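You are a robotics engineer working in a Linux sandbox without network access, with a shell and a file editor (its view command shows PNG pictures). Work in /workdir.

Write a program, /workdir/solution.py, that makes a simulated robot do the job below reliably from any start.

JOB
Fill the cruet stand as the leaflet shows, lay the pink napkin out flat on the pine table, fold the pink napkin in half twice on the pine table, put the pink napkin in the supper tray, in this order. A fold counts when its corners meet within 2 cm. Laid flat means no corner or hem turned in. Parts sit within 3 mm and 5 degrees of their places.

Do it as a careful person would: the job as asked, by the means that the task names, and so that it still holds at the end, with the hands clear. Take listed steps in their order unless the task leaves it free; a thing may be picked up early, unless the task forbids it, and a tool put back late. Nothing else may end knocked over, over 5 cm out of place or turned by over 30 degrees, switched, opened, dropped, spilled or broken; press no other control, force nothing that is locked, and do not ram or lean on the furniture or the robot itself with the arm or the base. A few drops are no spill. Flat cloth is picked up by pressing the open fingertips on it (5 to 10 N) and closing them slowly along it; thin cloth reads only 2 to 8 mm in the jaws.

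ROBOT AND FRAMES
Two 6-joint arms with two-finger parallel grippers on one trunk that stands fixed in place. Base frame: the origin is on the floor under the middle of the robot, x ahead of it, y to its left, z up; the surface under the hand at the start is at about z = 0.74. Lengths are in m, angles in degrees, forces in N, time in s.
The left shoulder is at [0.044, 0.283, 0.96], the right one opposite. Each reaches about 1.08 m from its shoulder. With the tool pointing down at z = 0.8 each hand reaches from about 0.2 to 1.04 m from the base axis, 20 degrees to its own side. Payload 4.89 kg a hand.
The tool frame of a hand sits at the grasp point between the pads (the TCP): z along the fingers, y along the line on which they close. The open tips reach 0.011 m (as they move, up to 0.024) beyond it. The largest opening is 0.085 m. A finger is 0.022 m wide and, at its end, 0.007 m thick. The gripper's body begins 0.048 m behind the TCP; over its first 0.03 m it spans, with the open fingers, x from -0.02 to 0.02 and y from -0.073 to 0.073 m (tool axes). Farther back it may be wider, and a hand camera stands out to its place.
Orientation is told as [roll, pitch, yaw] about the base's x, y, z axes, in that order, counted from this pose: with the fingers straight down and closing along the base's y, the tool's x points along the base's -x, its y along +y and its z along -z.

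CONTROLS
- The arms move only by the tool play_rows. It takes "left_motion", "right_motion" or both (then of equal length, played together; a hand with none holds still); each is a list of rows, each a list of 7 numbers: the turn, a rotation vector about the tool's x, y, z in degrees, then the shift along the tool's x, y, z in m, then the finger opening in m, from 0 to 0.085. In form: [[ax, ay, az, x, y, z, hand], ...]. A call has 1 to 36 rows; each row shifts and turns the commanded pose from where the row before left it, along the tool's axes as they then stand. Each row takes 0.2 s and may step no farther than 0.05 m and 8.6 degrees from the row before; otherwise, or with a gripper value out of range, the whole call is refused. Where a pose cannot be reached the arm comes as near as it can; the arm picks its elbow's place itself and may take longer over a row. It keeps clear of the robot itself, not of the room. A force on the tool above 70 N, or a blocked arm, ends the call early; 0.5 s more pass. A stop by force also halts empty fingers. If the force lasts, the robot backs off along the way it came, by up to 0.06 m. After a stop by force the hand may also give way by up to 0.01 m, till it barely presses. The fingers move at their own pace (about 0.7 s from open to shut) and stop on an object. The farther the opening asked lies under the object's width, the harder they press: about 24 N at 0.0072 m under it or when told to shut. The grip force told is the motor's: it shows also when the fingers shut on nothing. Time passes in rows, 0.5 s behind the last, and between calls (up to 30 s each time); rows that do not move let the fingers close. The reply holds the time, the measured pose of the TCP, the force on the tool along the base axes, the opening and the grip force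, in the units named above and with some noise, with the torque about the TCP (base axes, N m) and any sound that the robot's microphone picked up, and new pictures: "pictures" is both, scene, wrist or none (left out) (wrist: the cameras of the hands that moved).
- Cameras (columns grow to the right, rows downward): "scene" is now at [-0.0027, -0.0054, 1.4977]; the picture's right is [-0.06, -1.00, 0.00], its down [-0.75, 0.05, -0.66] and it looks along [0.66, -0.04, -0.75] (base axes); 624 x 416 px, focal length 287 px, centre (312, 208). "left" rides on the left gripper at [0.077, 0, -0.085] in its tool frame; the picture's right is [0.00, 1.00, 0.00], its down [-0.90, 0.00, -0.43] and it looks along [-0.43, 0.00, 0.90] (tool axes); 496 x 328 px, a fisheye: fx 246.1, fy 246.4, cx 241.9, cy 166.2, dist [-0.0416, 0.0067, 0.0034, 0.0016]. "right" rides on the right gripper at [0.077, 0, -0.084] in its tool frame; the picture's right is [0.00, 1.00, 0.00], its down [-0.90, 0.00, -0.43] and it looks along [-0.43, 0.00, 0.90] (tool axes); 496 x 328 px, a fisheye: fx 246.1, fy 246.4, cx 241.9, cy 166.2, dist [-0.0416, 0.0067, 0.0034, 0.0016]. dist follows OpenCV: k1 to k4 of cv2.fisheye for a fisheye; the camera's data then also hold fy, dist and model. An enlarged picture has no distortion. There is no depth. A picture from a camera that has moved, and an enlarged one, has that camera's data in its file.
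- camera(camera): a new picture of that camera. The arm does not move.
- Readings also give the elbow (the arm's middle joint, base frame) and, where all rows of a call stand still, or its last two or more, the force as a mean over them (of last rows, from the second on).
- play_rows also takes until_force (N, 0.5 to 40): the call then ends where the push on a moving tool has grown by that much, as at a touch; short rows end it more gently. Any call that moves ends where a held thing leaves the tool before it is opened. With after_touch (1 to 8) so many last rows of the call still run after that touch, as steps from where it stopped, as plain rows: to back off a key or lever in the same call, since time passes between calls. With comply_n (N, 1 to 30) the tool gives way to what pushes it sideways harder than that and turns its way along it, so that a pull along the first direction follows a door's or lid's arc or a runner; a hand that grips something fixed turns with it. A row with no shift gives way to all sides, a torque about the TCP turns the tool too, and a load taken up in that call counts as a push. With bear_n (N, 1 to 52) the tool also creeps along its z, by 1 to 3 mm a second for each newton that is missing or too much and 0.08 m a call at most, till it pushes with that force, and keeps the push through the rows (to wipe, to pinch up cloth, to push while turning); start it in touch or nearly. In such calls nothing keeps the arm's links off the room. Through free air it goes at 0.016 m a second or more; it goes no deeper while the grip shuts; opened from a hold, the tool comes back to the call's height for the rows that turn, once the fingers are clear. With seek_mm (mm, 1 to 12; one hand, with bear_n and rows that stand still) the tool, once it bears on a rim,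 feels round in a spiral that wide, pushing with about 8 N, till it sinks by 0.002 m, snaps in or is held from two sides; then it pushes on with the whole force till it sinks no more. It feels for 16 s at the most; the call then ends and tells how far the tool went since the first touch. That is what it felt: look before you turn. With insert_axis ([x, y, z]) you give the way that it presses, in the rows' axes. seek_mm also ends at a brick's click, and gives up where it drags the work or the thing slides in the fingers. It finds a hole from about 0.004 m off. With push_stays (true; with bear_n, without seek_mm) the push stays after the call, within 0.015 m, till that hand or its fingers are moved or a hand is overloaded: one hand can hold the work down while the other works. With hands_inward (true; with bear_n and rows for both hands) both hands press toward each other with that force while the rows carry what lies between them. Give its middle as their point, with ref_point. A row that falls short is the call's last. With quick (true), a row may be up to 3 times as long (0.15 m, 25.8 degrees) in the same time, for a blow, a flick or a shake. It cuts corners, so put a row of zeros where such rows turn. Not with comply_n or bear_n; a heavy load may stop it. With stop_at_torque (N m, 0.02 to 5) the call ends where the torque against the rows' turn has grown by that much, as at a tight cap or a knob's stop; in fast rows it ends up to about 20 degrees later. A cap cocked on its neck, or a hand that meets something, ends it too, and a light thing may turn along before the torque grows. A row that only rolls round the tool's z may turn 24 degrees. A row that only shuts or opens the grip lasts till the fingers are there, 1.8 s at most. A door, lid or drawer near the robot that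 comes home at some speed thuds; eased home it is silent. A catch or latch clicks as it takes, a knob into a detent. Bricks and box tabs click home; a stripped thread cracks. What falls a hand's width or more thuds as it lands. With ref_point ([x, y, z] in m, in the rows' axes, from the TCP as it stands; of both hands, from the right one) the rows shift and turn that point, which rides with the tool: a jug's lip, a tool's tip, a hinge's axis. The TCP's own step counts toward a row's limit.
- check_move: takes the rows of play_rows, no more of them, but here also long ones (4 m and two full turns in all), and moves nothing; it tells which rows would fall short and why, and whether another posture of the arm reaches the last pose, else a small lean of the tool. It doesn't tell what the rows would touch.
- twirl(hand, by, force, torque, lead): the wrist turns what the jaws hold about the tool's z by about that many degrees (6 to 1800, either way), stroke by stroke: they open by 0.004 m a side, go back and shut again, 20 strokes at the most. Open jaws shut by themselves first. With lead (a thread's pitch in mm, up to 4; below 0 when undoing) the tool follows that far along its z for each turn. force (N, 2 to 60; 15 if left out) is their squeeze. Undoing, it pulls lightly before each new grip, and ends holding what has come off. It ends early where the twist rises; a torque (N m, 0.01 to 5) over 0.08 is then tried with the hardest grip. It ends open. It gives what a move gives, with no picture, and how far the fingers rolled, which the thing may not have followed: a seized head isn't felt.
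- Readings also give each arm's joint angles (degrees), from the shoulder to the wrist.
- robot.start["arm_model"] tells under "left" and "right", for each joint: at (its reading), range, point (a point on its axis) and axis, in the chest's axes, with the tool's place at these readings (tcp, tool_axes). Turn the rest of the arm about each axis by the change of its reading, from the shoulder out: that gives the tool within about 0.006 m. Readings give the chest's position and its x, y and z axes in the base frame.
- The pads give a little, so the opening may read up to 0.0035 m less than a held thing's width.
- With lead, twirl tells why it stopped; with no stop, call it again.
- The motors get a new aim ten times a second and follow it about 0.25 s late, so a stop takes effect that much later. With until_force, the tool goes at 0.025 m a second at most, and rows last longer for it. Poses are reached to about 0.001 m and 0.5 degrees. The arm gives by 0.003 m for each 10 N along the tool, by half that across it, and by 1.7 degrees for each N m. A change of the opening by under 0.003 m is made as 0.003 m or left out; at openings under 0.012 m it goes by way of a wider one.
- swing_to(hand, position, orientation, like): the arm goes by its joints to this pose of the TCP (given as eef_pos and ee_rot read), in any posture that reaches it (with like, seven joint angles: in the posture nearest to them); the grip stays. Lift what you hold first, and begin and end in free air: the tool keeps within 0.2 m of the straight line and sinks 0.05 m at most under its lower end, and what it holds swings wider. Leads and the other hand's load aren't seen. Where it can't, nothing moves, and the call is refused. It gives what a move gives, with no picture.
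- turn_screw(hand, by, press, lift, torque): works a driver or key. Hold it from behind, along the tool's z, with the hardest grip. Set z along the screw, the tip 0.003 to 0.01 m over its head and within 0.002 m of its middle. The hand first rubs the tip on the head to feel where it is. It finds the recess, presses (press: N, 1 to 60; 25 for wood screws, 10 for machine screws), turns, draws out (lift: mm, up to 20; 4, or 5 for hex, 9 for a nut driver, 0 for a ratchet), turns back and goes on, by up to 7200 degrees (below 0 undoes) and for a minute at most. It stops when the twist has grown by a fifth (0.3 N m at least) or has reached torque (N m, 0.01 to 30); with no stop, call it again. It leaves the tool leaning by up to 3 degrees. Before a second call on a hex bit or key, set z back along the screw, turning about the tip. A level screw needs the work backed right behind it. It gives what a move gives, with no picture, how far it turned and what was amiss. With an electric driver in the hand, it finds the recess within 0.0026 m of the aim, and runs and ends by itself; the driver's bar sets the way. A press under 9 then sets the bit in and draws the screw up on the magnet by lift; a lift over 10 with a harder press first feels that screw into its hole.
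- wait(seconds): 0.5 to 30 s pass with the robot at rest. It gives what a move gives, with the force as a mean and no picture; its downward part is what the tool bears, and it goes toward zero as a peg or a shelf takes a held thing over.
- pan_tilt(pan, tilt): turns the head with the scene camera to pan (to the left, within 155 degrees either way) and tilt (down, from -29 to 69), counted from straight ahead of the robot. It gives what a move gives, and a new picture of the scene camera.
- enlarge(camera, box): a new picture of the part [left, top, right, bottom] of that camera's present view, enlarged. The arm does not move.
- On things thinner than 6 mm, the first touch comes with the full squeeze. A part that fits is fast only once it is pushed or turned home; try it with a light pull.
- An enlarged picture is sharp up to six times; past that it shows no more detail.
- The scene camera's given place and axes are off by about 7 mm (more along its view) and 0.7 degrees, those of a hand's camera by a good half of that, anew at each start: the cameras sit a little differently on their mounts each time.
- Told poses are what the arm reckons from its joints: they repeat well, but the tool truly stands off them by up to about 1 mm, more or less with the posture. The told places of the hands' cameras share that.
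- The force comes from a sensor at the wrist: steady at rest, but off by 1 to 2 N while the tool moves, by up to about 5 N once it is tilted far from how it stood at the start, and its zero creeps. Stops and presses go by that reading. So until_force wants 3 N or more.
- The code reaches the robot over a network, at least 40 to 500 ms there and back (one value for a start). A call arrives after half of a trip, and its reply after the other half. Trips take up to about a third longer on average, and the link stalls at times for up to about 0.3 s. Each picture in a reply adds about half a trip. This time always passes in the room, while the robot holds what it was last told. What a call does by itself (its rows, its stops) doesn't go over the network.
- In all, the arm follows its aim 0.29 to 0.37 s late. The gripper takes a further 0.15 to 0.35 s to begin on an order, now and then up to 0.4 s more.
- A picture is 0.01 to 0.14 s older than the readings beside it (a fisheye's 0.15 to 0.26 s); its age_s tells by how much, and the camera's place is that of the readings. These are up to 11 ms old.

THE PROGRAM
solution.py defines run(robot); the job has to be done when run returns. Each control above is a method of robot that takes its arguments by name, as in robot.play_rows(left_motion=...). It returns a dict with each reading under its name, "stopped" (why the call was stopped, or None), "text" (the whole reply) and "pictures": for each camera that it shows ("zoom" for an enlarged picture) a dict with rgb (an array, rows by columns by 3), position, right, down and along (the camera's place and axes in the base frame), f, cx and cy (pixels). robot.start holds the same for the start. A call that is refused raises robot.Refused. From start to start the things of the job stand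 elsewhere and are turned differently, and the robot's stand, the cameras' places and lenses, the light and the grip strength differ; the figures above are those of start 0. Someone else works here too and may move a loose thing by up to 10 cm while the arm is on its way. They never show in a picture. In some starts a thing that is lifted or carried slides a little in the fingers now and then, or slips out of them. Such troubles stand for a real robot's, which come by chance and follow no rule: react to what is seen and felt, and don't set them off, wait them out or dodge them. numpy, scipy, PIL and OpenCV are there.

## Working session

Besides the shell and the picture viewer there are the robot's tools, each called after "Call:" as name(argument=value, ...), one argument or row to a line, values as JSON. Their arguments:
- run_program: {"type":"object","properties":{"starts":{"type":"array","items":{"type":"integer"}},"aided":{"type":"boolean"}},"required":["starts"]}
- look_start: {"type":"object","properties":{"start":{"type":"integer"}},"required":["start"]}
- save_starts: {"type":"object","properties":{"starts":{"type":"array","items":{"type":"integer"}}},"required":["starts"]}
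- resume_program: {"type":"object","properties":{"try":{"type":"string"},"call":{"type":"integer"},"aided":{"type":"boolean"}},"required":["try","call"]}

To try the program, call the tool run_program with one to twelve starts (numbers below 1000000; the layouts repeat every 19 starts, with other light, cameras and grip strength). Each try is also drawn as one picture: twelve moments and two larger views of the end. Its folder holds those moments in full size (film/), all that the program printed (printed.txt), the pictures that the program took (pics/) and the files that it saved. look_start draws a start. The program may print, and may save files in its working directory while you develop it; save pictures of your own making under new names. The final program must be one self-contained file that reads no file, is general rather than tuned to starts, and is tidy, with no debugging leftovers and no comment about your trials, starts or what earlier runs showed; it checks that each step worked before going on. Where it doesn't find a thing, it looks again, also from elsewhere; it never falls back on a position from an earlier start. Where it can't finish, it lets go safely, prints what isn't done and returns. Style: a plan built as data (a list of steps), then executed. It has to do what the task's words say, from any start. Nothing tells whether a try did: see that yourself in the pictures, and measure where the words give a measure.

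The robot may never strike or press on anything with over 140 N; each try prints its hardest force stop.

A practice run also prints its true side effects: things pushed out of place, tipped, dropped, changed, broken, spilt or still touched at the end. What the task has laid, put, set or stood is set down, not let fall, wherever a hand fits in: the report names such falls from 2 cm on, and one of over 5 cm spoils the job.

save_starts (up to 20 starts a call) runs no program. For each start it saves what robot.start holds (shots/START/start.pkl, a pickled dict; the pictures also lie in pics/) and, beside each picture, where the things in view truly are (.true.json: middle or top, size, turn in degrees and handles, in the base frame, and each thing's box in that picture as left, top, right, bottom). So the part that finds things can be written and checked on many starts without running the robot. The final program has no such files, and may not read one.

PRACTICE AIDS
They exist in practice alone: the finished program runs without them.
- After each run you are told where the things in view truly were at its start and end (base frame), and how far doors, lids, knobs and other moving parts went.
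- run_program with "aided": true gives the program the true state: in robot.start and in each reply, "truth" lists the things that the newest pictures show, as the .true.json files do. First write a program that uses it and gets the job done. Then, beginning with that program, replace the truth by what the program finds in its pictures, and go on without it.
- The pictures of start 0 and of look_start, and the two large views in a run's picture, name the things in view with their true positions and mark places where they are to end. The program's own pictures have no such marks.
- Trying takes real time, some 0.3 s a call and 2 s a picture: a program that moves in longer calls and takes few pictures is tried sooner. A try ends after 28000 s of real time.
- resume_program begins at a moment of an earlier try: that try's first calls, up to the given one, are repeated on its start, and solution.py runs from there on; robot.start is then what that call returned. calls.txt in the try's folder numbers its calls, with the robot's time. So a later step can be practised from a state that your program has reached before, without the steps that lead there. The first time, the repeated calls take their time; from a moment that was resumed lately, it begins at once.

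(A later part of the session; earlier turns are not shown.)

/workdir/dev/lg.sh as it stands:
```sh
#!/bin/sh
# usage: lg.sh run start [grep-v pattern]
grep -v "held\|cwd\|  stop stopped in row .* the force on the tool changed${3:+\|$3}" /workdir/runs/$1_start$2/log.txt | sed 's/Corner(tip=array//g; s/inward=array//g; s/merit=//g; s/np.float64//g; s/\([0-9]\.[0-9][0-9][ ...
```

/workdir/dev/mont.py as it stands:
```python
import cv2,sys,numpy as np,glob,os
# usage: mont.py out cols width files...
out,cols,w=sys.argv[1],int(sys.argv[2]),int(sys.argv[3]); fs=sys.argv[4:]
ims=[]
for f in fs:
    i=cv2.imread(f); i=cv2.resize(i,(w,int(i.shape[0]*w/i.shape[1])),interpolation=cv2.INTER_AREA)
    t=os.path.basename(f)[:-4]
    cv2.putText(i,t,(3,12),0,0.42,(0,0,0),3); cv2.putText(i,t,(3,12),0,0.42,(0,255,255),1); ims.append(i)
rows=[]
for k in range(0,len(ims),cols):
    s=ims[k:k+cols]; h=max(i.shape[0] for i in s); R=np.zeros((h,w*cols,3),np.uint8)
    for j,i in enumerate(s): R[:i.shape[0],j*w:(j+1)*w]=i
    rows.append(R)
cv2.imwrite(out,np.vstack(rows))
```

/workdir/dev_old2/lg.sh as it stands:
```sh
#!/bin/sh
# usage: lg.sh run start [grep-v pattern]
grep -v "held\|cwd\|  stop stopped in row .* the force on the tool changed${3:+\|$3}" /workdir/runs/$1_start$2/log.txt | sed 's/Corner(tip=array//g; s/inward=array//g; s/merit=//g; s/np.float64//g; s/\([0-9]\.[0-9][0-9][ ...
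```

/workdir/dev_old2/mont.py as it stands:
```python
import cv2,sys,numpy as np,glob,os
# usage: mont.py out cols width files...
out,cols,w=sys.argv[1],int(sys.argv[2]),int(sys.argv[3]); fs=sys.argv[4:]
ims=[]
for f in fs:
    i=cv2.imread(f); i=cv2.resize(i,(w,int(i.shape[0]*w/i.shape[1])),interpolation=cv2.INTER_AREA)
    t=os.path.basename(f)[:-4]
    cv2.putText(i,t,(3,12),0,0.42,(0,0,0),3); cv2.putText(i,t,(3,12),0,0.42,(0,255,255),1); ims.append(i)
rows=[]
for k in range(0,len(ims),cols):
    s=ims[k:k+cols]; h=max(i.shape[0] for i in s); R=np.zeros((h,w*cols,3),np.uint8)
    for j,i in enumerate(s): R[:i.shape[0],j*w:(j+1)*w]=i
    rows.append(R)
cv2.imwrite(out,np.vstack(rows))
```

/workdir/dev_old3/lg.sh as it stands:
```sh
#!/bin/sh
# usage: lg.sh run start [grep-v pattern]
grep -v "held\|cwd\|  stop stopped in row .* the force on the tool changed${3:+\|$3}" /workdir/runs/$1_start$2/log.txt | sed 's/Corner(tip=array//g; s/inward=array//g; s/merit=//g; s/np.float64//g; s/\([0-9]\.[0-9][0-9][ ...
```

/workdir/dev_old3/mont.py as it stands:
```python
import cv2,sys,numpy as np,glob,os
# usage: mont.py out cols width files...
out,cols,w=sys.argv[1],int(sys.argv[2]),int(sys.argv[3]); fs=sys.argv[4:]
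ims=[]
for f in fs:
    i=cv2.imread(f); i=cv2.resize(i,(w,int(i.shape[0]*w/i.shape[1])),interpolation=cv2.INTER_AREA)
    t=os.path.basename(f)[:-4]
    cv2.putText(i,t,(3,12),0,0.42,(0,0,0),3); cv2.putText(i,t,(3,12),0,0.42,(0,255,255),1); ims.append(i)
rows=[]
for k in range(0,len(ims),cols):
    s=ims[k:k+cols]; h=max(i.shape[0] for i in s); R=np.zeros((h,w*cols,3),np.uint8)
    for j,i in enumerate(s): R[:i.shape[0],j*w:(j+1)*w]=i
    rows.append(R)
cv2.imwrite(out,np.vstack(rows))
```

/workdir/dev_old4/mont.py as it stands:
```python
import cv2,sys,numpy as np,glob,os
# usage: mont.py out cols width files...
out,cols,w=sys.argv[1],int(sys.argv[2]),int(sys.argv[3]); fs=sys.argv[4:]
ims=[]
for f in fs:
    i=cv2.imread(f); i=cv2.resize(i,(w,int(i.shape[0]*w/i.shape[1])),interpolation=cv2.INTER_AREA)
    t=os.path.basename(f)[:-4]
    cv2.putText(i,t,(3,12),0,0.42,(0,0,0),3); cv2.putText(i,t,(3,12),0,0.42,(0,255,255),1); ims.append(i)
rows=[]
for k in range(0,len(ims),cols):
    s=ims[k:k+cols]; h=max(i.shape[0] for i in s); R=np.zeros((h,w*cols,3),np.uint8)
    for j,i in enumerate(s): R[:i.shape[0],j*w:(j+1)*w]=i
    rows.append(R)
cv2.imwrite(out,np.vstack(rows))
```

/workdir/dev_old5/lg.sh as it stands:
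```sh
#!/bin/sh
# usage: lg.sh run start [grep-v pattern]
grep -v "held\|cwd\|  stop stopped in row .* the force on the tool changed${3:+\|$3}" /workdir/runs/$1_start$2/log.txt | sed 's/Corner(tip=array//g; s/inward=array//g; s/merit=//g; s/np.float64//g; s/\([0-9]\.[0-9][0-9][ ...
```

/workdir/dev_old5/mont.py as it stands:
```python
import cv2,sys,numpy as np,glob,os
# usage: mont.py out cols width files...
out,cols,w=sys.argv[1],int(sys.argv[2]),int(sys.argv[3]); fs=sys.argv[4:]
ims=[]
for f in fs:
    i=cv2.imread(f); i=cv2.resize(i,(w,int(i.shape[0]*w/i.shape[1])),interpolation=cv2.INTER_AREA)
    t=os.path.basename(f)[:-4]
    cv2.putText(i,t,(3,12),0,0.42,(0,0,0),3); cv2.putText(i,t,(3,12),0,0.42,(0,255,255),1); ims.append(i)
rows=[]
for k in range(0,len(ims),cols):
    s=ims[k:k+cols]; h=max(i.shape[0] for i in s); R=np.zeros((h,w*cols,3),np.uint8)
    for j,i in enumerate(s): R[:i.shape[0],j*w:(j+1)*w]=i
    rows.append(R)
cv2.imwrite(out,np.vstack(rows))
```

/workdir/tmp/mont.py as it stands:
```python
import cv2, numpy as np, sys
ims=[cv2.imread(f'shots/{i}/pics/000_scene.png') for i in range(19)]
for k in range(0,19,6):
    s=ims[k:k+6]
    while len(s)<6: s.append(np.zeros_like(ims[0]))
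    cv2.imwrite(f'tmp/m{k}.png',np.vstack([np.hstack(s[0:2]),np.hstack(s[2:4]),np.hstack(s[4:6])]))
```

```bash
cd /workdir && ls runs/051_start4/*.jpg | tr '\n' ' '; ls runs/051_start4/pics | tail -70 | grep png | tr '\n' ' '; sed -n '255,295p' runs/051_start4/moves.txt | cut -c1-260
```

```text
runs/051_start4/k172_cloth.jpg runs/051_start4/k174_corner.jpg runs/051_start4/k181_cloth.jpg runs/051_start4/k183_corner.jpg runs/051_start4/k192_corner.jpg runs/051_start4/k207_cloth.jpg runs/051_start4/k209_cloth.jpg runs/051_start4/k230_cloth.jpg runs/051_start4/k232_cloth.jpg runs/051_start4/k253_cloth.jpg runs/051_start4/k256_cloth.jpg runs/051_start4/k258_corner.jpg runs/051_start4/k259_corner.jpg runs/051_start4/k267_corner.jpg runs/051_start4/k268_corner.jpg runs/051_start4/k278_corner.jpg runs/051_start4/k279_corner.jpg runs/051_start4/k281_corner.jpg runs/051_start4/k282_corner.jpg runs/051_start4/k288_cloth.jpg runs/051_start4/k291_cloth.jpg runs/051_start4/k293_corner.jpg runs/051_start4/k294_corner.jpg runs/051_start4/k303_corner.jpg runs/051_start4/k304_corner.jpg runs/051_start4/k314_corner.jpg runs/051_start4/k315_corner.jpg runs/051_start4/k317_corner.jpg runs/051_start4/k318_corner.jpg runs/051_start4/k322_corner.jpg runs/051_start4/k323_corner.jpg runs/051_start4/k325_corner.jpg runs/051_start4/k326_corner.jpg runs/051_start4/k332_cloth.jpg runs/051_start4/k335_cloth.jpg runs/051_start4/k337_cloth.jpg runs/051_start4/k349_cloth.jpg runs/051_start4/k352_cloth.jpg runs/051_start4/k372_cloth.jpg 332_left.png 333_right.png 339_zoom.png 343_left.png 344_right.png 348_zoom.png 349_left.png 350_right.png 354_left.png 355_right.png 357_left.png 358_right.png 359_zoom.png 362_left.png 363_right.png 366_left.png 367_right.png 368_zoom.png 373_zoom.png 376_zoom.png 378_zoom.png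 385_zoom.png 388_zoom.png 389_zoom.png 390_zoom.png 391_zoom.png 394_zoom.png 400_zoom.png 404_zoom.png 405_zoom.png 407_zoom.png 412_zoom.png 413_zoom.png 414_zoom.png 415_zoom.png 232 t407.5 enlarge camera=scene box=[187, 167, 377, 301]  
233 t409.3 play_rows left_motion=2 right_motion=2 L [0.4604, 0.1777, 0.7899] [0.0, 0.0, -84.9] F[-0.2, 0.5, 0.3] w0.0 g33.4 R [0.4818, -0.0655, 0.7896] [-0.1, -0.1, 95.4] F[-0.7, 0.3, 0.2] w0.0 g31.1 
234 t410.7 play_rows left_motion=1 right_motion=1 until_force=8 L [0.4595, 0.1776, 0.7733] [0.0, 0.0, -84.9] F[0.6, 0.2, 0.7] w0.0 g33.2 R [0.4821, -0.0654, 0.7736] [-0.1, -0.1, 95.3] F[0.1, -0.3, 0.6] w0.0 g31.3 
235 t412.7 play_rows left_motion=6 right_motion=6 bear_n=8 L [0.4605, 0.1776, 0.7646] [0.1, 0.0, -84.8] F[-0.2, 1.4, 7.3] w0.0 g33.3 R [0.4826, -0.0652, 0.765] [-0.2, 0.0, 95.3] F[-2.5, -1.1, 11.3] w0.0 g30.8 
236 t414.8 play_rows left_motion=6 right_motion=6 bear_n=8 L [0.4196, 0.2018, 0.7648] [-0.1, 0.0, -89.7] F[2.4, -0.1, 8.4] w0.0 g33.0 R [0.4208, -0.0421, 0.7649] [0.0, 0.1, 89.7] F[1.5, -1.2, 8.2] w0.0 g30.6 
237 t416.0 play_rows left_motion=2 right_motion=2 L [0.4182, 0.2019, 0.8204] [-0.1, 0.0, -89.7] F[0.3, 0.7, 0.1] w0.0 g32.6 R [0.4185, -0.0423, 0.8209] [0.2, 0.2, 90.2] F[-0.5, -0.2, -0.2] w0.0 g31.1 
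238 t416.0 check_move left_motion=4 right_motion=4  
239 t418.8 play_rows left_motion=9 right_motion=9 L [0.4056, 0.2081, 0.8179] [29.7, 0.0, -89.8] F[0.3, 0.0, 0.6] w0.0851 g0.0 R [0.406, -0.0482, 0.8172] [-29.7, -0.3, 90.3] F[1.1, 0.3, -0.1] w0.0851 g0.1 
240 t420.6 play_rows left_motion=5 right_motion=5 L [0.4101, 0.2079, 0.7382] [30.1, 0.0, -89.8] F[0.4, -0.4, 1.6] w0.0851 g0.1 R [0.4101, -0.0489, 0.7384] [-30.1, 0.1, 90.3] F[0.7, 0.7, 1.3] w0.0851 g0.0 
241 t424.4 play_rows left_motion=15 right_motion=15 L [0.394, 0.2078, 0.7688] [30.2, 0.0, -90.1] F[0.6, 0.0, 0.3] w0.0089 g0.1 R [0.3936, -0.0485, 0.7687] [-30.2, 0.0, 90.1] F[0.8, 0.2, 0.2] w0.0081 g0.1 
242 t426.2 play_rows left_motion=5 right_motion=5 L [0.3908, 0.2078, 0.7678] [30.4, 0.0, -90.1] F[1.5, -0.6, 3.1] w0.0015 g40.9 R [0.3906, -0.0487, 0.7679] [-30.2, 0.0, 90.1] F[0.6, 0.7, 1.1] w0.0015 g40.8 
243 t426.2 enlarge camera=scene box=[200, 100, 460, 300]  
244 t429.2 play_rows left_motion=10 right_motion=10 L [0.4594, 0.1962, 1.089] [0.3, -0.1, -90.2] F[0.0, 0.6, 0.1] w0.0015 g41.0 R [0.4595, -0.0357, 1.09] [-0.4, 0.2, 89.9] F[-0.7, 0.3, -0.3] w0.0015 g40.5 
245 t432.2 play_rows left_motion=20 right_motion=20 until_force=3 L [0.4591, 0.2143, 1.0891] [0.3, -0.2, -90.2] F[-0.5, -1.4, -0.4] w0.0015 g40.9 R [0.4602, -0.0539, 1.0899] [-0.4, 0.1, 89.9] F[-0.3, 2.3, -0.4] w0.0015 g40.7 stopped in row 12 (left hand): the 
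246 t432.2 check_move left_motion=2 right_motion=2  
247 t435.2 play_rows left_motion=10 right_motion=10 L [0.3805, 0.2126, 0.8953] [-0.1, 0.3, -89.7] F[-0.1, -0.4, 0.6] w0.0015 g40.6 R [0.3792, -0.0529, 0.8954] [0.2, 0.0, 90.3] F[-0.6, 0.5, 0.0] w0.0015 g41.3 
248 t439.4 play_rows left_motion=17 right_motion=17 L [0.7174, 0.2144, 0.7774] [-30.0, 0.2, -89.9] F[-0.8, 0.3, 0.7] w0.0015 g40.3 R [0.7156, -0.0513, 0.7759] [30.2, 0.3, 90.4] F[-1.0, -0.9, 0.1] w0.0015 g40.7 
249 t441.0 play_rows left_motion=1 right_motion=1 L [0.7174, 0.2144, 0.7773] [-30.0, 0.2, -89.9] F[-1.0, 0.3, 0.7] w0.0196 g0.2 R [0.7156, -0.0514, 0.7757] [30.2, 0.3, 90.4] F[-1.0, -0.8, 0.3] w0.0196 g0.1 
250 t442.4 play_rows left_motion=3 right_motion=3 L [0.7342, 0.2136, 0.8068] [-30.0, 0.2, -89.9] F[-0.7, 0.9, 0.3] w0.0196 g0.1 R [0.7325, -0.0509, 0.8052] [30.2, 0.3, 90.4] F[-1.5, 0.1, -0.7] w0.0196 g0.0 
251 t444.1 play_rows left_motion=4 right_motion=4 L [0.7343, 0.2135, 0.9001] [-0.1, 0.4, -89.8] F[-0.5, 0.4, 0.2] w0.0196 g0.0 R [0.7335, -0.0505, 0.8992] [0.3, 0.0, 90.3] F[-0.1, -0.4, -0.1] w0.0196 g0.1 
252 t447.6 play_rows left_motion=13 right_motion=13 L [0.4798, 0.461, 0.9609] [0.0, 0.2, -45.0] F[0.7, 0.4, 0.1] w0.0196 g0.1 R [0.4805, -0.3, 0.9602] [0.2, 0.4, 45.3] F[0.3, 0.5, -0.3] w0.0196 g0.1 
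253 t447.6 enlarge camera=scene box=[178, 172, 373, 311]  
254 t449.1 play_rows left_motion=1 right_motion=1 L [0.4798, 0.4609, 0.9609] [0.0, 0.2, -45.0] F[0.6, 0.5, 0.2] w0.0196 g0.1 R [0.4806, -0.3, 0.9603] [-0.2, 0.0, 45.3] F[0.4, 0.4, -0.3] w0.0196 g0.0 
255 t451.2 play_rows left_motion=6 right_motion=6 L [0.4798, 0.46, 0.9605] [0.0, 0.2, -45.0] F[0.4, 1.0, 0.1] w0.0196 g0.1 R [0.4813, -0.3, 0.9599] [-0.2, 0.0, 44.8] F[-0.3, 0.5, -0.3] w0.0196 g0.1 
256 t451.2 enlarge camera=scene box=[178, 172, 373, 311]  
257 t454.9 play_rows left_motion=12 right_motion=12 L [0.4549, 0.207, 0.8342] [0.3, 0.1, -89.9] F[0.3, 0.4, 0.1] w0.0 g33.1 R [0.4538, -0.0341, 0.8351] [-0.1, -0.3, 90.1] F[-0.2, 0.5, 0.1] w0.0 g32.7 
258 t454.9 camera camera=left  
259 t454.9 camera camera=right  
260 t456.5 play_rows left_motion=2 right_motion=2 L [0.457, 0.2068, 0.7899] [-0.2, 0.0, -90.4] F[0.1, 0.4, 0.2] w0.0 g32.7 R [0.4562, -0.0351, 0.7901] [0.1, 0.3, 89.7] F[-0.2, -0.2, -0.5] w0.0 g33.5 
261 t458.0 play_rows left_motion=1 right_motion=1 until_force=8 L [0.4569, 0.2066, 0.7741] [-0.2, 0.0, -90.4] F[-0.1, 0.5, -0.1] w0.0 g33.2 R [0.4564, -0.0353, 0.7739] [0.1, 0.2, 89.7] F[-0.2, 0.3, 0.2] w0.0 g32.8 
262 t460.0 play_rows left_motion=6 right_motion=6 bear_n=8 L [0.4574, 0.2066, 0.7646] [0.0, 0.0, -90.4] F[-2.8, 1.4, 17.0] w0.0 g32.8 R [0.4564, -0.0348, 0.765] [-0.1, 0.1, 89.7] F[-0.5, -1.7, 10.2] w0.0 g33.1 
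263 t461.6 play_rows left_motion=4 right_motion=4 bear_n=8 L [0.4197, 0.1997, 0.7647] [0.3, 0.0, -89.8] F[2.3, 1.6, 8.5] w0.0 g32.9 R [0.4208, -0.0407, 0.7647] [0.1, -0.1, 90.2] F[1.9, 0.5, 7.2] w0.0 g33.0 
264 t462.8 play_rows left_motion=2 right_motion=2 L [0.4185, 0.2006, 0.8211] [-0.4, -0.1, -89.9] F[-0.3, 0.9, 0.0] w0.0 g33.5 R [0.4184, -0.0409, 0.8212] [0.4, 0.1, 90.2] F[-0.2, -0.2, -0.6] w0.0 g32.9 
265 t462.8 check_move left_motion=4 right_motion=4  
266 t465.6 play_rows left_motion=9 right_motion=9 L [0.4057, 0.2042, 0.8174] [29.7, -0.1, -89.9] F[0.2, 0.2, 0.8] w0.0851 g0.0 R [0.4054, -0.0431, 0.8176] [-30.0, 0.2, 90.2] F[0.9, 0.3, 1.0] w0.0851 g0.0 
267 t465.6 camera camera=left  
268 t465.6 camera camera=right  
269 t467.9 play_rows left_motion=5 right_motion=5 L [0.4097, 0.2011, 0.7397] [29.7, -0.1, -89.9] F[0.2, -0.3, 0.5] w0.0851 g0.1 R [0.4105, -0.0454, 0.7386] [-29.8, -0.1, 90.1] F[0.9, 1.2, 0.2] w0.0851 g0.1 
270 t471.7 play_rows left_motion=15 right_motion=15 L [0.3943, 0.2013, 0.7697] [29.9, -0.2, -89.9] F[1.0, 0.1, 0.7] w0.007 g0.1 R [0.3945, -0.0452, 0.7691] [-30.0, 0.1, 90.1] F[1.3, 0.3, 0.8] w0.0107 g14.7 
271 t473.5 play_rows left_motion=5 right_motion=5 L [0.3901, 0.2013, 0.7685] [30.0, -0.2, -89.9] F[1.1, -0.3, 3.3] w0.0015 g41.1 R [0.391, -0.0452, 0.7673] [-30.0, 0.2, 90.1] F[0.7, 0.0, 0.5] w0.0019 g12.3 
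272 t473.5 enlarge camera=scene box=[200, 100, 460, 300]  
```

```bash
cd /workdir/runs/051_start4 && ls pics | grep png | tail -60 | head -30 | tr '\n' ' '; python3 ../../dev/mont.py ../../tmp/m.png 3 600 k256_cloth.jpg k268_corner.jpg k282_corner.jpg k288_cloth.jpg k332_cloth.jpg k372_cloth.jpg
```

```text
211_zoom.png 213_right.png 223_right.png 240_zoom.png 242_zoom.png 254_zoom.png 265_zoom.png 267_zoom.png 279_zoom.png 290_zoom.png 293_zoom.png 295_left.png 296_right.png 305_left.png 306_right.png 310_zoom.png 311_left.png 312_right.png 316_left.png 317_right.png 319_left.png 320_right.png 321_zoom.png 327_zoom.png 330_zoom.png 332_left.png 333_right.png 339_zoom.png 343_left.png 344_right.png 
```

View /workdir/tmp/m.png

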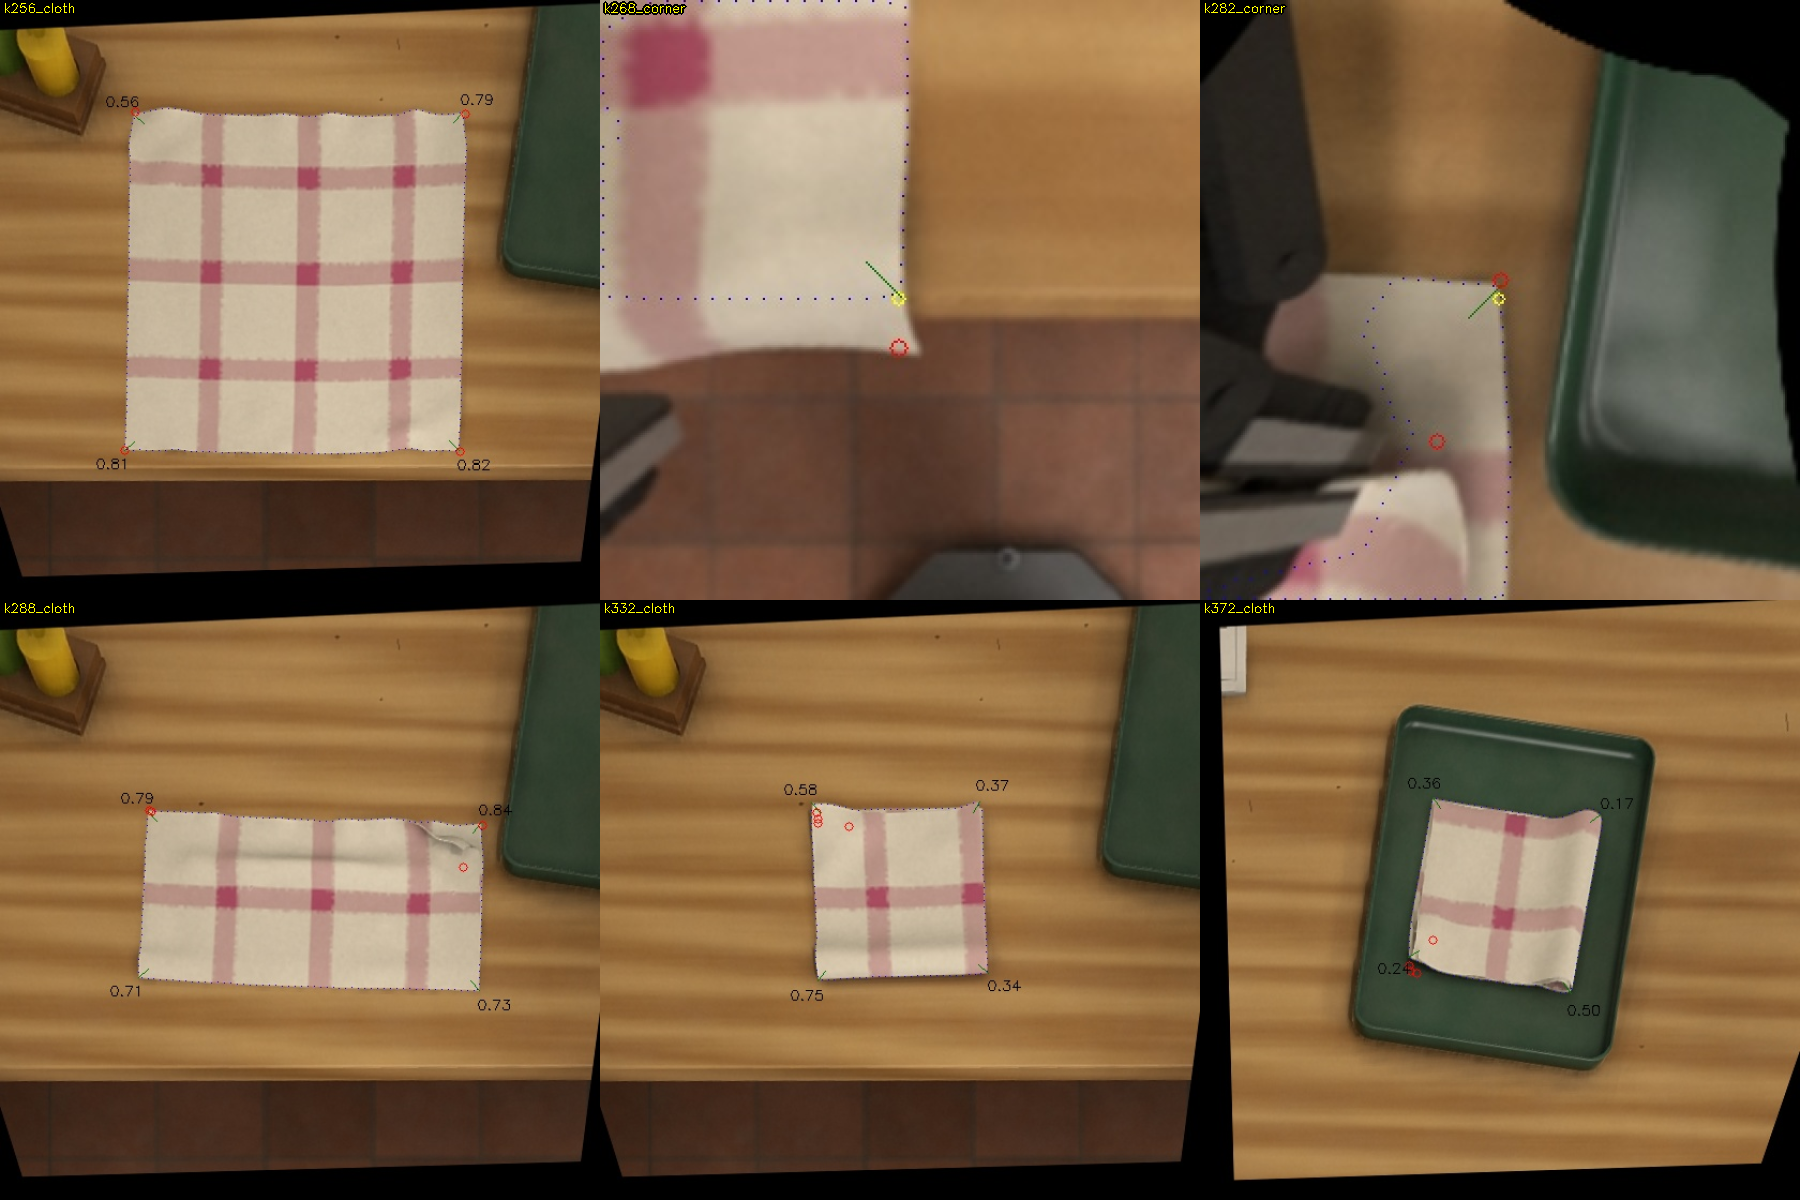

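```bash
cd /workdir/runs/051_start4 && python3 ../../dev/mont.py ../../tmp/m.png 3 620 pics/305_left.png pics/306_right.png pics/310_zoom.png pics/311_left.png pics/312_right.png pics/317_right.png pics/319_left.png pics/320_right.png pics/327_zoom.png; cd /workdir; grep -h "bites" runs/05[01]_*/log.txt runs/047_*/log.txt | cut -c1-100; for d in runs/047_* runs/05[01]_*; do echo $d; grep -h "held \[" $d/log.txt | sed 's/.*held//' | tr -d "()'[] " | tr '\n' ' ' | sed 's/left,/L/g;s/right,/R/g'; echo; done
```

```text
[312 1271s sim559]   bites [0.0303 0.0303] 0.059
[356 1492s sim619]   bites [0.0323 0.0298] 0.079
[240 881s sim423]   bites [0.0268 0.0283] 0.058
[284 1091s sim485]   bites [0.0308 0.0308] 0.079
[273 1042s sim442]   bites [0.0273 0.0293] 0.077
[309 1177s sim488]   bites [0.0278 0.0303] 0.058
[254 1066s sim507]   bites [0.0263 0.0233] 0.059
[290 1223s sim571]   bites [0.0288 0.0298] 0.057
[276 930s sim438]   bites [0.0273 0.0278] 0.058
[312 1077s sim483]   bites [0.0313 0.0313] 0.078
[255 1058s sim416]   bites [0.0278 0.0273] 0.058
[291 1246s sim464]   bites [0.0318 0.0318] 0.059
[240 985s sim384]   bites [0.0278 0.0288] 0.059
[276 1164s sim430]   bites [0.0308 0.0313] 0.058
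[274 1272s sim474]   bites [0.0308 0.0448] 0.078
[310 1468s sim523]   bites [0.0318 0.0313] 0.078
[242 1008s sim391]   bites [0.0273 0.0268] 0.058
[278 1193s sim437]   bites [0.0328 0.0298] 0.059
[259 1042s sim409]   bites [0.0278 0.0263] 0.058
[295 1223s sim453]   bites [0.0318 0.0288] 0.059
[252 1042s sim406]   bites [0.0268 0.0263] 0.077
[288 1230s sim452]   bites [0.0268 0.0308] 0.058
[261 967s sim496]   bites [0.0263 0.0273] 0.058
[296 1116s sim557]   bites [0.0298 0.0298] 0.057
[250 845s sim377]   bites [0.0238 0.0303] 0.078
[293 1004s sim433]   bites [0.0313 0.0328] 0.059
[265 885s sim408]   bites [0.0283 0.0303] 0.078
[309 1040s sim464]   bites [0.0313 0.0283] 0.061
[271 911s sim419]   bites [0.0278 0.0283] 0.077
[306 1026s sim467]   bites [0.0313 0.0313] 0.061
runs/047_start0
L0.002 L0.002,R0.0015 L0.002,R0.0015 L0.002,R0.0015 L0.0015,R0.0015 L0.0015,R0.0015 L0.0015,R0.0015 L0.0015,R0.0015 L0.0015,R0.0015 L0.0015,R0.0015 L0.0015,R0.0015 L0.002,R0.002 L0.002,R0.002 L0.002,R0.002 R0.0035 R0.0033 R0.0033 
runs/047_start1
R0.0019 L0.0029,R0.0019 L0.0029,R0.0019 L0.0029,R0.0019 L0.0016,R0.0016 L0.0016,R0.0016 L0.0016,R0.0016 L0.0016,R0.0016 L0.0019,R0.0016 L0.0016,R0.0016 L0.0016,R0.0016 L0.0016,R0.0016 L0.0016,R0.0016 L0.0019,R0.0019 L0.0019,R0.0019 L0.0019,R0.0019 R0.0032 R0.0032 R0.0032 
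runs/047_start12
L0.0021 L0.0021,R0.0015 L0.0021,R0.0015 L0.0021,R0.0015 L0.0021,R0.0015 L0.0021,R0.0015 L0.0021,R0.0015 L0.0021,R0.0015 L0.0021,R0.0021 L0.0021,R0.0015 L0.0021,R0.0015 L0.0021,R0.0015 L0.0025,R0.0015 L0.0021,R0.0015 L0.0021,R0.0015 L0.0021,R0.0015 L0.0021,R0.0015 L0.0021,R0.0015 L0.0021,R0.0015 L0.0021,R0.0015 L0.0021,R0.0015 L0.0021,R0.0015 L0.0021,R0.0015 L0.0021,R0.0015 L0.0025,R0.0021 L0.0021,R0.0015 L0.0021,R0.0015 L0.0021,R0.0015 L0.0021,R0.0015 L0.0021,R0.0015 L0.0021,R0.0015 L0.0021,R0.0015 L0.0021,R0.0015 L0.0021,R0.0015 L0.0021,R0.0015 L0.0021,R0.0015 L0.0021,R0.0015 L0.0021,R0.0015 L0.0021,R0.0015 L0.0021,R0.0015 L0.0025,R0.0015 L0.0021,R0.0015 L0.0021,R0.0015 L0.0021,R0.0015 L0.0025,R0.0015 L0.0025,R0.0015 L0.0025,R0.0015 L0.0025,R0.0015 L0.0021,R0.0015 L0.0021,R0.0015 L0.0021,R0.0015 L0.0021,R0.0015 L0.0021,R0.0015 L0.0021,R0.0015 L0.0021,R0.0015 L0.0021,R0.0015 L0.0029,R0.0015 L0.0025,R0.0015 L0.0025,R0.0015 L0.0025,R0.0015 
runs/047_start16
R0.0021 L0.0021,R0.0021 L0.0021,R0.0021 L0.0021,R0.0021 L0.0018,R0.0018 L0.0018,R0.0018 L0.0018,R0.0018 L0.0018,R0.0018 L0.0018,R0.0018 L0.0018,R0.0018 L0.0018,R0.0018 L0.0018,R0.0018 L0.0018,R0.0018 L0.0021,R0.0024 L0.0021,R0.0021 L0.0021,R0.0021 R0.0032 R0.0032 R0.0032 
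runs/047_start17
R0.002 L0.0016,R0.002 L0.0016,R0.002 L0.0016,R0.002 L0.002,R0.0016 L0.0016,R0.0016 L0.0016,R0.0016 L0.0016,R0.0016 L0.0016,R0.0016 L0.0016,R0.0016 L0.0016,R0.0016 L0.002,R0.0023 L0.002,R0.002 L0.002,R0.002 R0.0032 R0.0032 R0.0032 
runs/047_start5

runs/050_start12
L0.0021 L0.0021,R0.0015 L0.0021,R0.0015 L0.0021,R0.0015 L0.0021,R0.0015 L0.0021,R0.0015 L0.0021,R0.0015 L0.0021,R0.0015 L0.0021,R0.0015 L0.0021,R0.0015 L0.0021,R0.0015 L0.0021,R0.0015 R0.0015 L0.0021,R0.0015 L0.0021,R0.0015 L0.0021,R0.0015 L0.0015,R0.0015 L0.0015,R0.0015 L0.0015,R0.0015 L0.0015,R0.0015 L0.0015,R0.0015 L0.0015,R0.0015 L0.0015,R0.0015 L0.0015,R0.0015 L0.0015,R0.0015 L0.0021,R0.0021 L0.0021,R0.0021 L0.0021,R0.0021 R0.0032 R0.0032 R0.0032 
runs/050_start2
L0.0021 L0.0021,R0.0021 L0.0021,R0.0021 L0.0021,R0.0021 L0.0016,R0.0016 L0.0016,R0.0016 L0.0016,R0.0016 L0.0016,R0.0016 L0.0016,R0.0016 L0.0016,R0.0016 L0.0016,R0.0016 L0.0016,R0.0016 L0.0016,R0.0016 L0.0021,R0.0021 L0.0021,R0.0021 L0.0021,R0.0021 R0.0032 R0.0028 R0.0028 
runs/050_start3
L0.0019 L0.0019,R0.0026 L0.0019,R0.0026 L0.0019,R0.0026 L0.0016,R0.0019 L0.0016,R0.0016 L0.0016,R0.0016 L0.0016,R0.0016 L0.0016,R0.0016 L0.0016,R0.0016 L0.0016,R0.0016 L0.0016,R0.0016 L0.0016,R0.0016 L0.0016,R0.0016 L0.0016,R0.0016 L0.0019,R0.0019 L0.0019,R0.0019 L0.0019,R0.0019 R0.0032 R0.0032 R0.0032 
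runs/050_start4

runs/050_start5
L0.0021 L0.0021,R0.0021 L0.0021,R0.0021 L0.0021,R0.0021 L0.0016,R0.0016 L0.0016,R0.0016 L0.0016,R0.0016 L0.0016,R0.0016 L0.0016,R0.0021 L0.0016,R0.0016 L0.0016,R0.0016 L0.0021,R0.0021 L0.0021,R0.0021 L0.0021,R0.0021 R0.0032 R0.0032 R0.0032 
runs/050_start6
L0.0021 L0.0021,R0.0016 L0.0021,R0.0016 L0.0021,R0.0016 L0.0016,R0.0016 L0.0016,R0.0016 L0.0016,R0.0016 L0.0016,R0.0016 L0.0016,R0.0016 L0.0016,R0.0016 L0.0016,R0.0016 L0.0021,R0.0021 L0.0021,R0.0021 L0.0021,R0.0021 R0.0032 R0.0032 R0.0032 
runs/051_start10
L0.0019 L0.0019,R0.0016 L0.0019,R0.0016 L0.0019,R0.0016 L0.0016,R0.0016 L0.0016,R0.0016 L0.0016,R0.0016 L0.0016,R0.0016 L0.0016,R0.0016 L0.0016,R0.0016 L0.0016,R0.0016 L0.0019,R0.0019 L0.0019,R0.0019 L0.0019,R0.0019 R0.0032 R0.0032 R0.0032 
runs/051_start11
R0.0016 L0.0021,R0.0016 L0.0021,R0.0016 L0.0021,R0.0016 L0.0016,R0.0016 L0.0016,R0.0016 L0.0016,R0.0016 L0.0016,R0.0016 L0.0016,R0.0016 L0.0016,R0.0016 L0.0016,R0.0016 L0.0021,R0.0021 L0.0021,R0.0021 L0.0021,R0.0021 R0.0032 R0.0032 R0.0032 
runs/051_start4
L0.0019 L0.0019,R0.0019 L0.0019,R0.0019 L0.0019,R0.0019 L0.0015,R0.0019 L0.0015,R0.0019 L0.0015,R0.0019 L0.0015,R0.0019 L0.0015,R0.0015 L0.0015,R0.0015 L0.0015,R0.0015 L0.0015,R0.0015 L0.0015,R0.0019 L0.0015,R0.0019 L0.0015,R0.0019 L0.0019,R0.0019 L0.0019,R0.0019 L0.0019,R0.0019 L0.0019,R0.0019 L0.0019,R0.0019 R0.0037 R0.0033 R0.0033 
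runs/051_start7
L0.0019 L0.0019,R0.0017 L0.0019,R0.0017 L0.0019,R0.0017 L0.0017,R0.0017 L0.0017,R0.0017 L0.0017,R0.0017 L0.0017,R0.0017 L0.0017,R0.0017 L0.0017,R0.0017 L0.0017,R0.0017 L0.0019,R0.0024 L0.0019,R0.0024 L0.0019,R0.0024 R0.0031 R0.0031 R0.0031 
runs/051_start8
L0.002 L0.002,R0.0017 L0.002,R0.0017 L0.002,R0.0017 L0.0017,R0.0017 L0.0017,R0.0017 L0.0017,R0.0017 L0.0017,R0.0017 L0.0017,R0.0017 L0.0017,R0.0017 L0.0017,R0.0017 L0.002,R0.002 L0.002,R0.002 L0.002,R0.002 R0.0031 R0.0031 R0.0031 
runs/051_start9
R0.002 L0.0032,R0.002 L0.0032,R0.002 L0.0032,R0.002 L0.0015,R0.002 L0.0015,R0.0015 L0.0015,R0.0015 L0.0015,R0.0015 L0.0015,R0.0015 L0.0015,R0.0015 L0.0015,R0.0015 L0.002,R0.002 L0.002,R0.002 L0.002,R0.002 R0.0032 R0.0032 R0.0032 
```

View /workdir/tmp/m.png

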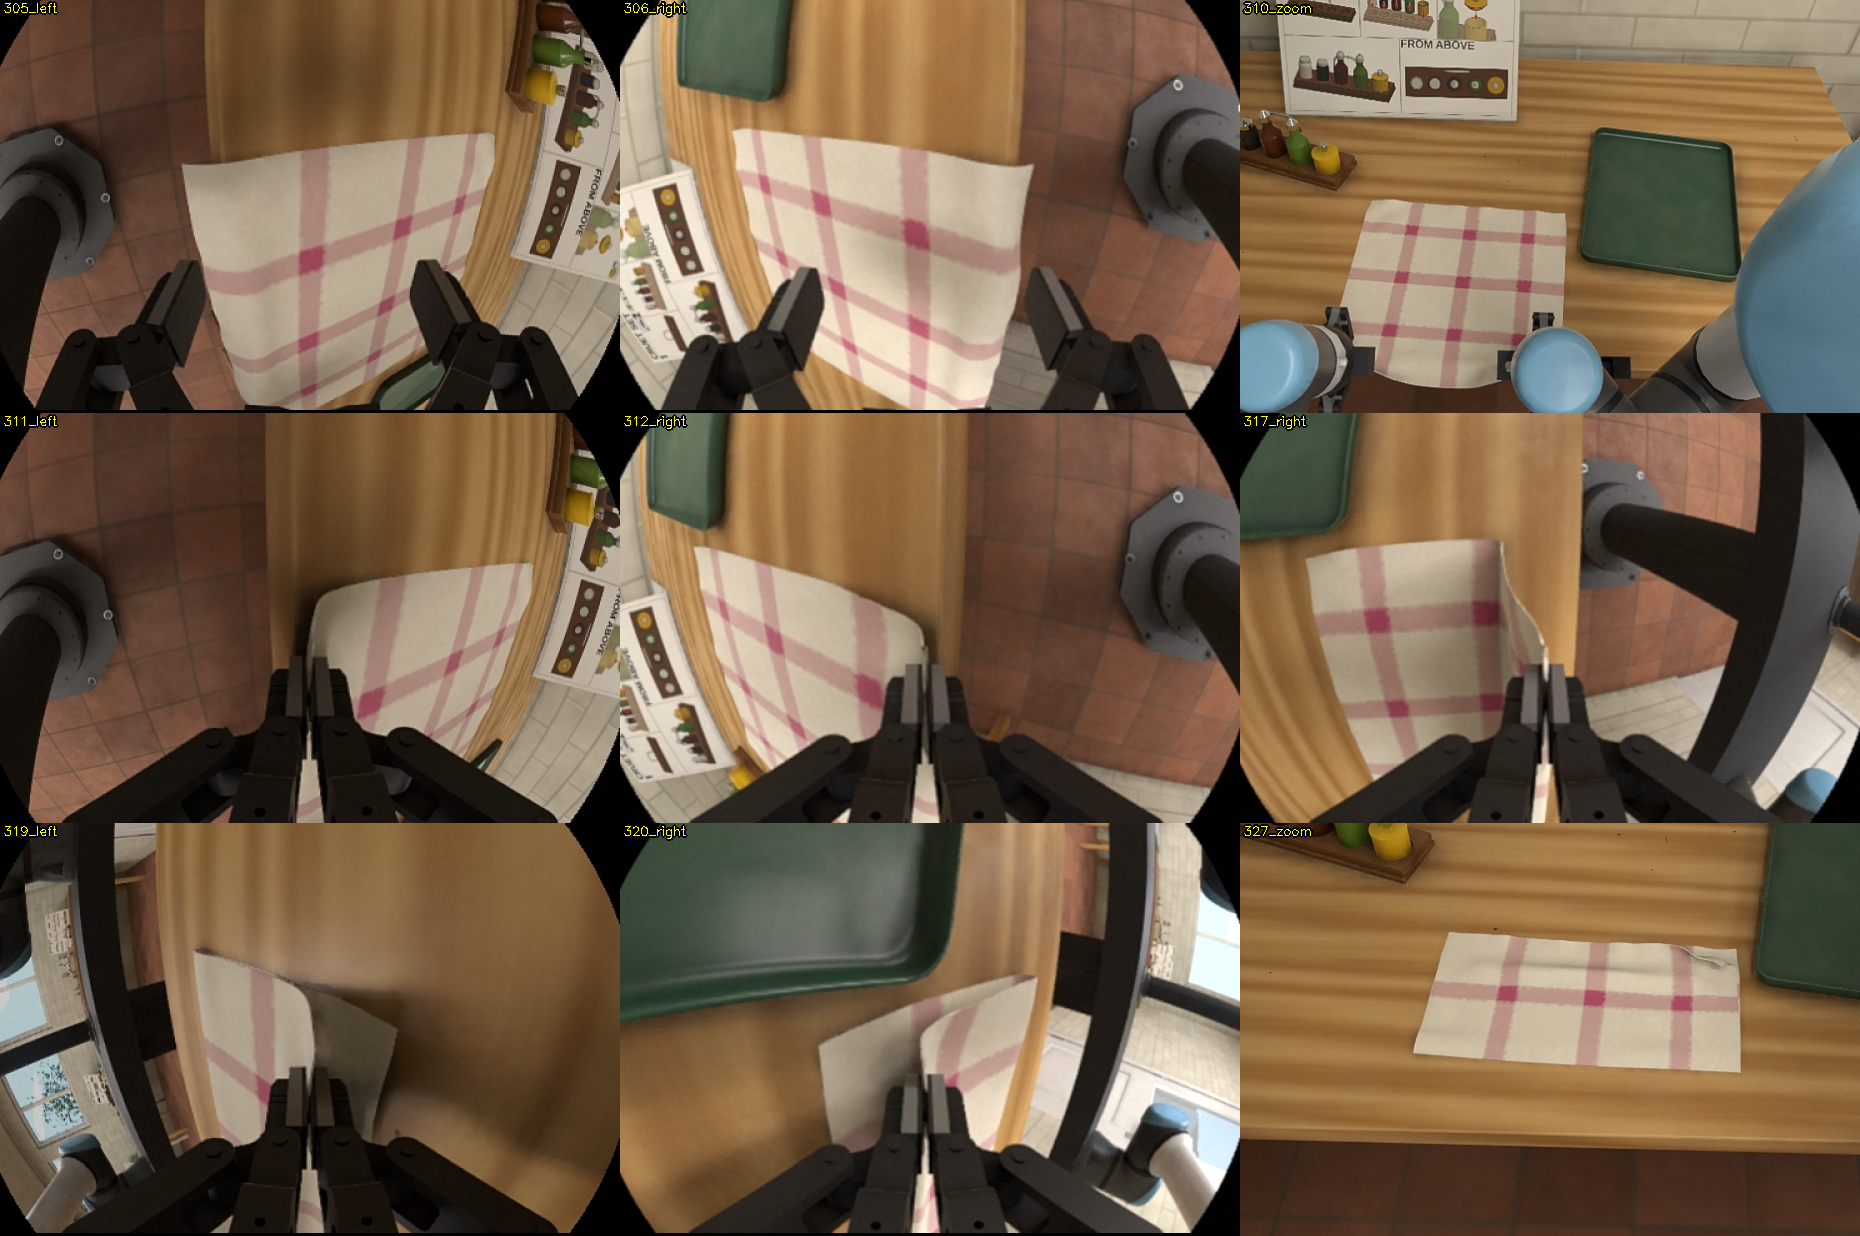

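```bash
cd /workdir; for d in runs/0[34]*; do grep -h "bites" $d/log.txt 2>/dev/null | sed "s|^.*bites|$d|"; done | awk '{printf "%s %s %s %s %s | ", substr($1,6),$2,$3,$4,$5; if (NR%4==0) print ""}'; echo; for s in 8 9; do echo == $s; W=190 dev/lg.sh 051 $s | grep -v "  find\|  stand \|shape? [12]\|  tray 0\|corner seen\|TRUE" | cut -c1-200 | awk -v s=$s '(s==8 && /pepper/) || /STEP make room/{f=(s==9)||f} (s==8 && /pepper/) || f'; done
```

```text
042_start0 [0.0323 0.0227]   | 042_start0 [0.0352 0.0357]   | 042_start1 [0.0137 0.0137]   | 042_start5 [0.0328 0.0302]   | 
042_start7 [0.0292 0.0307]   | 042_start7 [0.0323 0.0333]   | 046_start0 [0.0268 0.0283] 0.076  | 046_start0 [0.0283 0.0268] 0.058  | 
046_start0 [0.0293 0.0278] 0.078  | 046_start0 [0.0293 0.0338] 0.077  | 046_start0 [0.0283 0.0283] 0.078  | 046_start0 [0.0323 0.0308] 0.058  | 
046_start1 [0.0288 0.0283] 0.078  | 046_start1 [0.0298 0.0328] 0.059  | 046_start7 [0.0258 0.0268] 0.058  | 046_start7 [0.0303 0.0313] 0.059  | 
047_start0 [0.0263 0.0273] 0.058  | 047_start0 [0.0298 0.0298] 0.057  | 047_start1 [0.0238 0.0303] 0.078  | 047_start1 [0.0313 0.0328] 0.059  | 
047_start16 [0.0283 0.0303] 0.078  | 047_start16 [0.0313 0.0283] 0.061  | 047_start17 [0.0278 0.0283] 0.077  | 047_start17 [0.0313 0.0313] 0.061  | 

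== 8
[47 214s] STEP set the pepper pot in its place in the cruet stand
[49 219s] look pepper pot [0.672 0.173 0.74  ] 0.973
[54 234s] grip pepper pot 0.031
[58 248s] hole pepper pot [0.858  0.190 0.748 ] 88.61 0.861
[62 256s] hole pepper pot [0.858 0.191 0.748 ] 88.63 0.885
[65 269s] down pepper pot [-0.000  0.000  0.000]
[70 278s] seated pepper pot [-0.000 -0.001  0.    ] 0.525
[70 278s] PRINT Could not set the pepper pot in its place in the cruet stand: the pepper pot does not sit in its place.
[70 278s] STEP set the pepper pot in its place in the cruet stand
[77 299s] seated pepper pot [-0.000  0.000  0.    ] 0.717
== 9
[162 540s] STEP make room for the napkin
[167 553s]   bed Frame(centre=array([ 0.449,-0.12  ]),yaw=(-0.044)) 0.023 [-0.000 -0.12  ]
[179 592s]   tray slid Frame(centre=array([ 0.772,-0.416]),yaw=9.0) Frame(centre=array([ 0.772,-0.424]),yaw=9.0)
[179 592s] STEP lay the napkin out flat
[182 601s] CLOTH area 0.317 open 0.27 top 0.802 [[682,40,1],[766,-27,1],[656,-159,1],[554,-60,1]] gaps [107,201,162,172,215,142]
[182 601s]   shape? 0 [159,134,118,200] [35,48] 19
[182 601s]   shape? 0 [159,134,118,200] [35,48] 19
[182 601s]   front Frame(centre=array([ 0.612,-0.122]),yaw=49.753) 0.122 0.293 False 0
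[182 601s]   pair (([0.680,0.046]),([ 0.982,-0.185]),0.461),([ 0.550,-0.058]),([ 0.963,-0.266]),0.706))
[189 643s]   pinch right 0.046 2
[191 656s] CLOTH area 0.236 open 0.28 top 0.8 [[673,47,1],[762,-38,3],[664,-179,1],[576,-171,16]] gaps [123,226,239,172,229,90]
[198 736s]   pinch left 0.046 3.2
[200 769s]   taut 0.225
[203 809s]   lean 20
[208 828s] CLOTH area 0.877 open 0.76 top 0.774 [[742,-2,1],[537,34,3],[532,-282,1],[732,-252,1]] gaps [208,350,250,316,346,202]
[208 828s]   shape? 0 [316,272,293,245] [3,19] 11
[208 828s]   shape? 0 [316,272,293,245] [3,19] 11
[208 828s]   front Frame(centre=array([ 0.532 ,-0.122]),yaw=-0.440) 0.256 0.811 False 0
[210 834s] CLOTH area 0.676 open 0.76 top 0.774 [[742,-2,1],[537,34,3],[532,-282,1],[732,-252,1]] gaps [208,350,250,316,346,202]
[210 834s]   beside 0
[223 919s]   taut 0.261
[226 956s]   lean 20
[231 973s] CLOTH area 1.098 open 1 top 0.747 [[456,22,1],[771,34,1],[779,-280,1],[465,-284,7]] gaps [315,442,306,314,441,314]
[231 973s]   shape? 0 [313,311,314,317] [2,9] 7
[231 973s] STEP fold the napkin in half
[234 979s] CLOTH area 1.098 open 1 top 0.747 [[456,22,1],[771,34,1],[779,-280,1],[465,-284,7]] gaps [315,442,306,314,441,314]
[234 979s]   shape? 0 [313,311,314,317] [2,9] 7
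[252 1042s]   bites [0.026 0.026] 0.077
[260 1096s]   lean 30 gaps [0.     0.000]
[266 1120s] CLOTH area 0.553 open 0.49 top 0.753 [[690,32,13],[689,40,1],[689,-275,1],[686,-273,2]] gaps [14,307,305,315,313,4]
[266 1120s]   top stripe 0.077 0.077 [317,155,313,157] -0.001
[266 1120s] STEP fold the napkin in half again
[269 1126s] CLOTH area 0.553 open 0.49 top 0.753 [[690,32,13],[689,40,1],[689,-275,1],[686,-273,2]] gaps [14,307,305,315,313,4]
[288 1230s]   bites [0.026 0.030] 0.058
[296 1293s]   lean 30 gaps [0.004  0.001]
[302 1316s] CLOTH area 0.279 open 0.26 top 0.755 [[682,-206,6],[686,-205,1],[680,-206,7],[682,-201,7]] gaps [6,2,5,9,8,5]
[302 1316s]   top stripe 0.061 0.058 [160,156,156,157] -0.001
[302 1316s] STEP turn the napkin's open corner to the table's edge
[305 1322s] CLOTH area 0.279 open 0.26 top 0.755 [[682,-206,6],[686,-205,1],[680,-206,7],[682,-201,7]] gaps [6,2,5,9,8,5]
[305 1322s]   corner 0.236 -0.085 0.04 0.029
[307 1329s] CLOTH area 0.230 open 0.26 top 0.755 [[682,-206,6],[686,-205,1],[680,-206,7],[682,-201,7]] gaps [6,2,5,9,8,5]
[307 1329s]   beside 0
[313 1385s] STEP put the tray back,if it was moved aside
[331 1437s]   tray slid Frame(centre=array([ 0.776,-0.328]),yaw=9.0) Frame(centre=array([ 0.772,-0.304]),yaw=9.0)
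[331 1437s] STEP put the napkin in the tray
[335 1445s] CLOTH area 0.138 open 0.27 top 0.755 [[427,-76,3],[426,-79,-5],[428,-75,5],[431,-79,5]] gaps [9,2,5,11,11,5]
[335 1445s]   in tray [-174,255] [-86,-196]
[338 1454s] CLOTH area 0.287 open 0.27 top 0.755 [[427,-76,3],[426,-79,-5],[428,-75,5],[431,-79,5]] gaps [9,2,5,11,11,5]
[338 1454s]   corner -0.025 0.042 0.02 0.029
[358 1633s] CLOTH area 0.302 open 0.26 top 0.758 [[691,-265,10],[688,-265,5],[694,-262,12],[693,-267,11]] gaps [6,5,3,10,8,5]
[358 1633s]   in tray [5,-5] [60,29]
[358 1633s] PRINT The job is done.
[358 1633s] END
```

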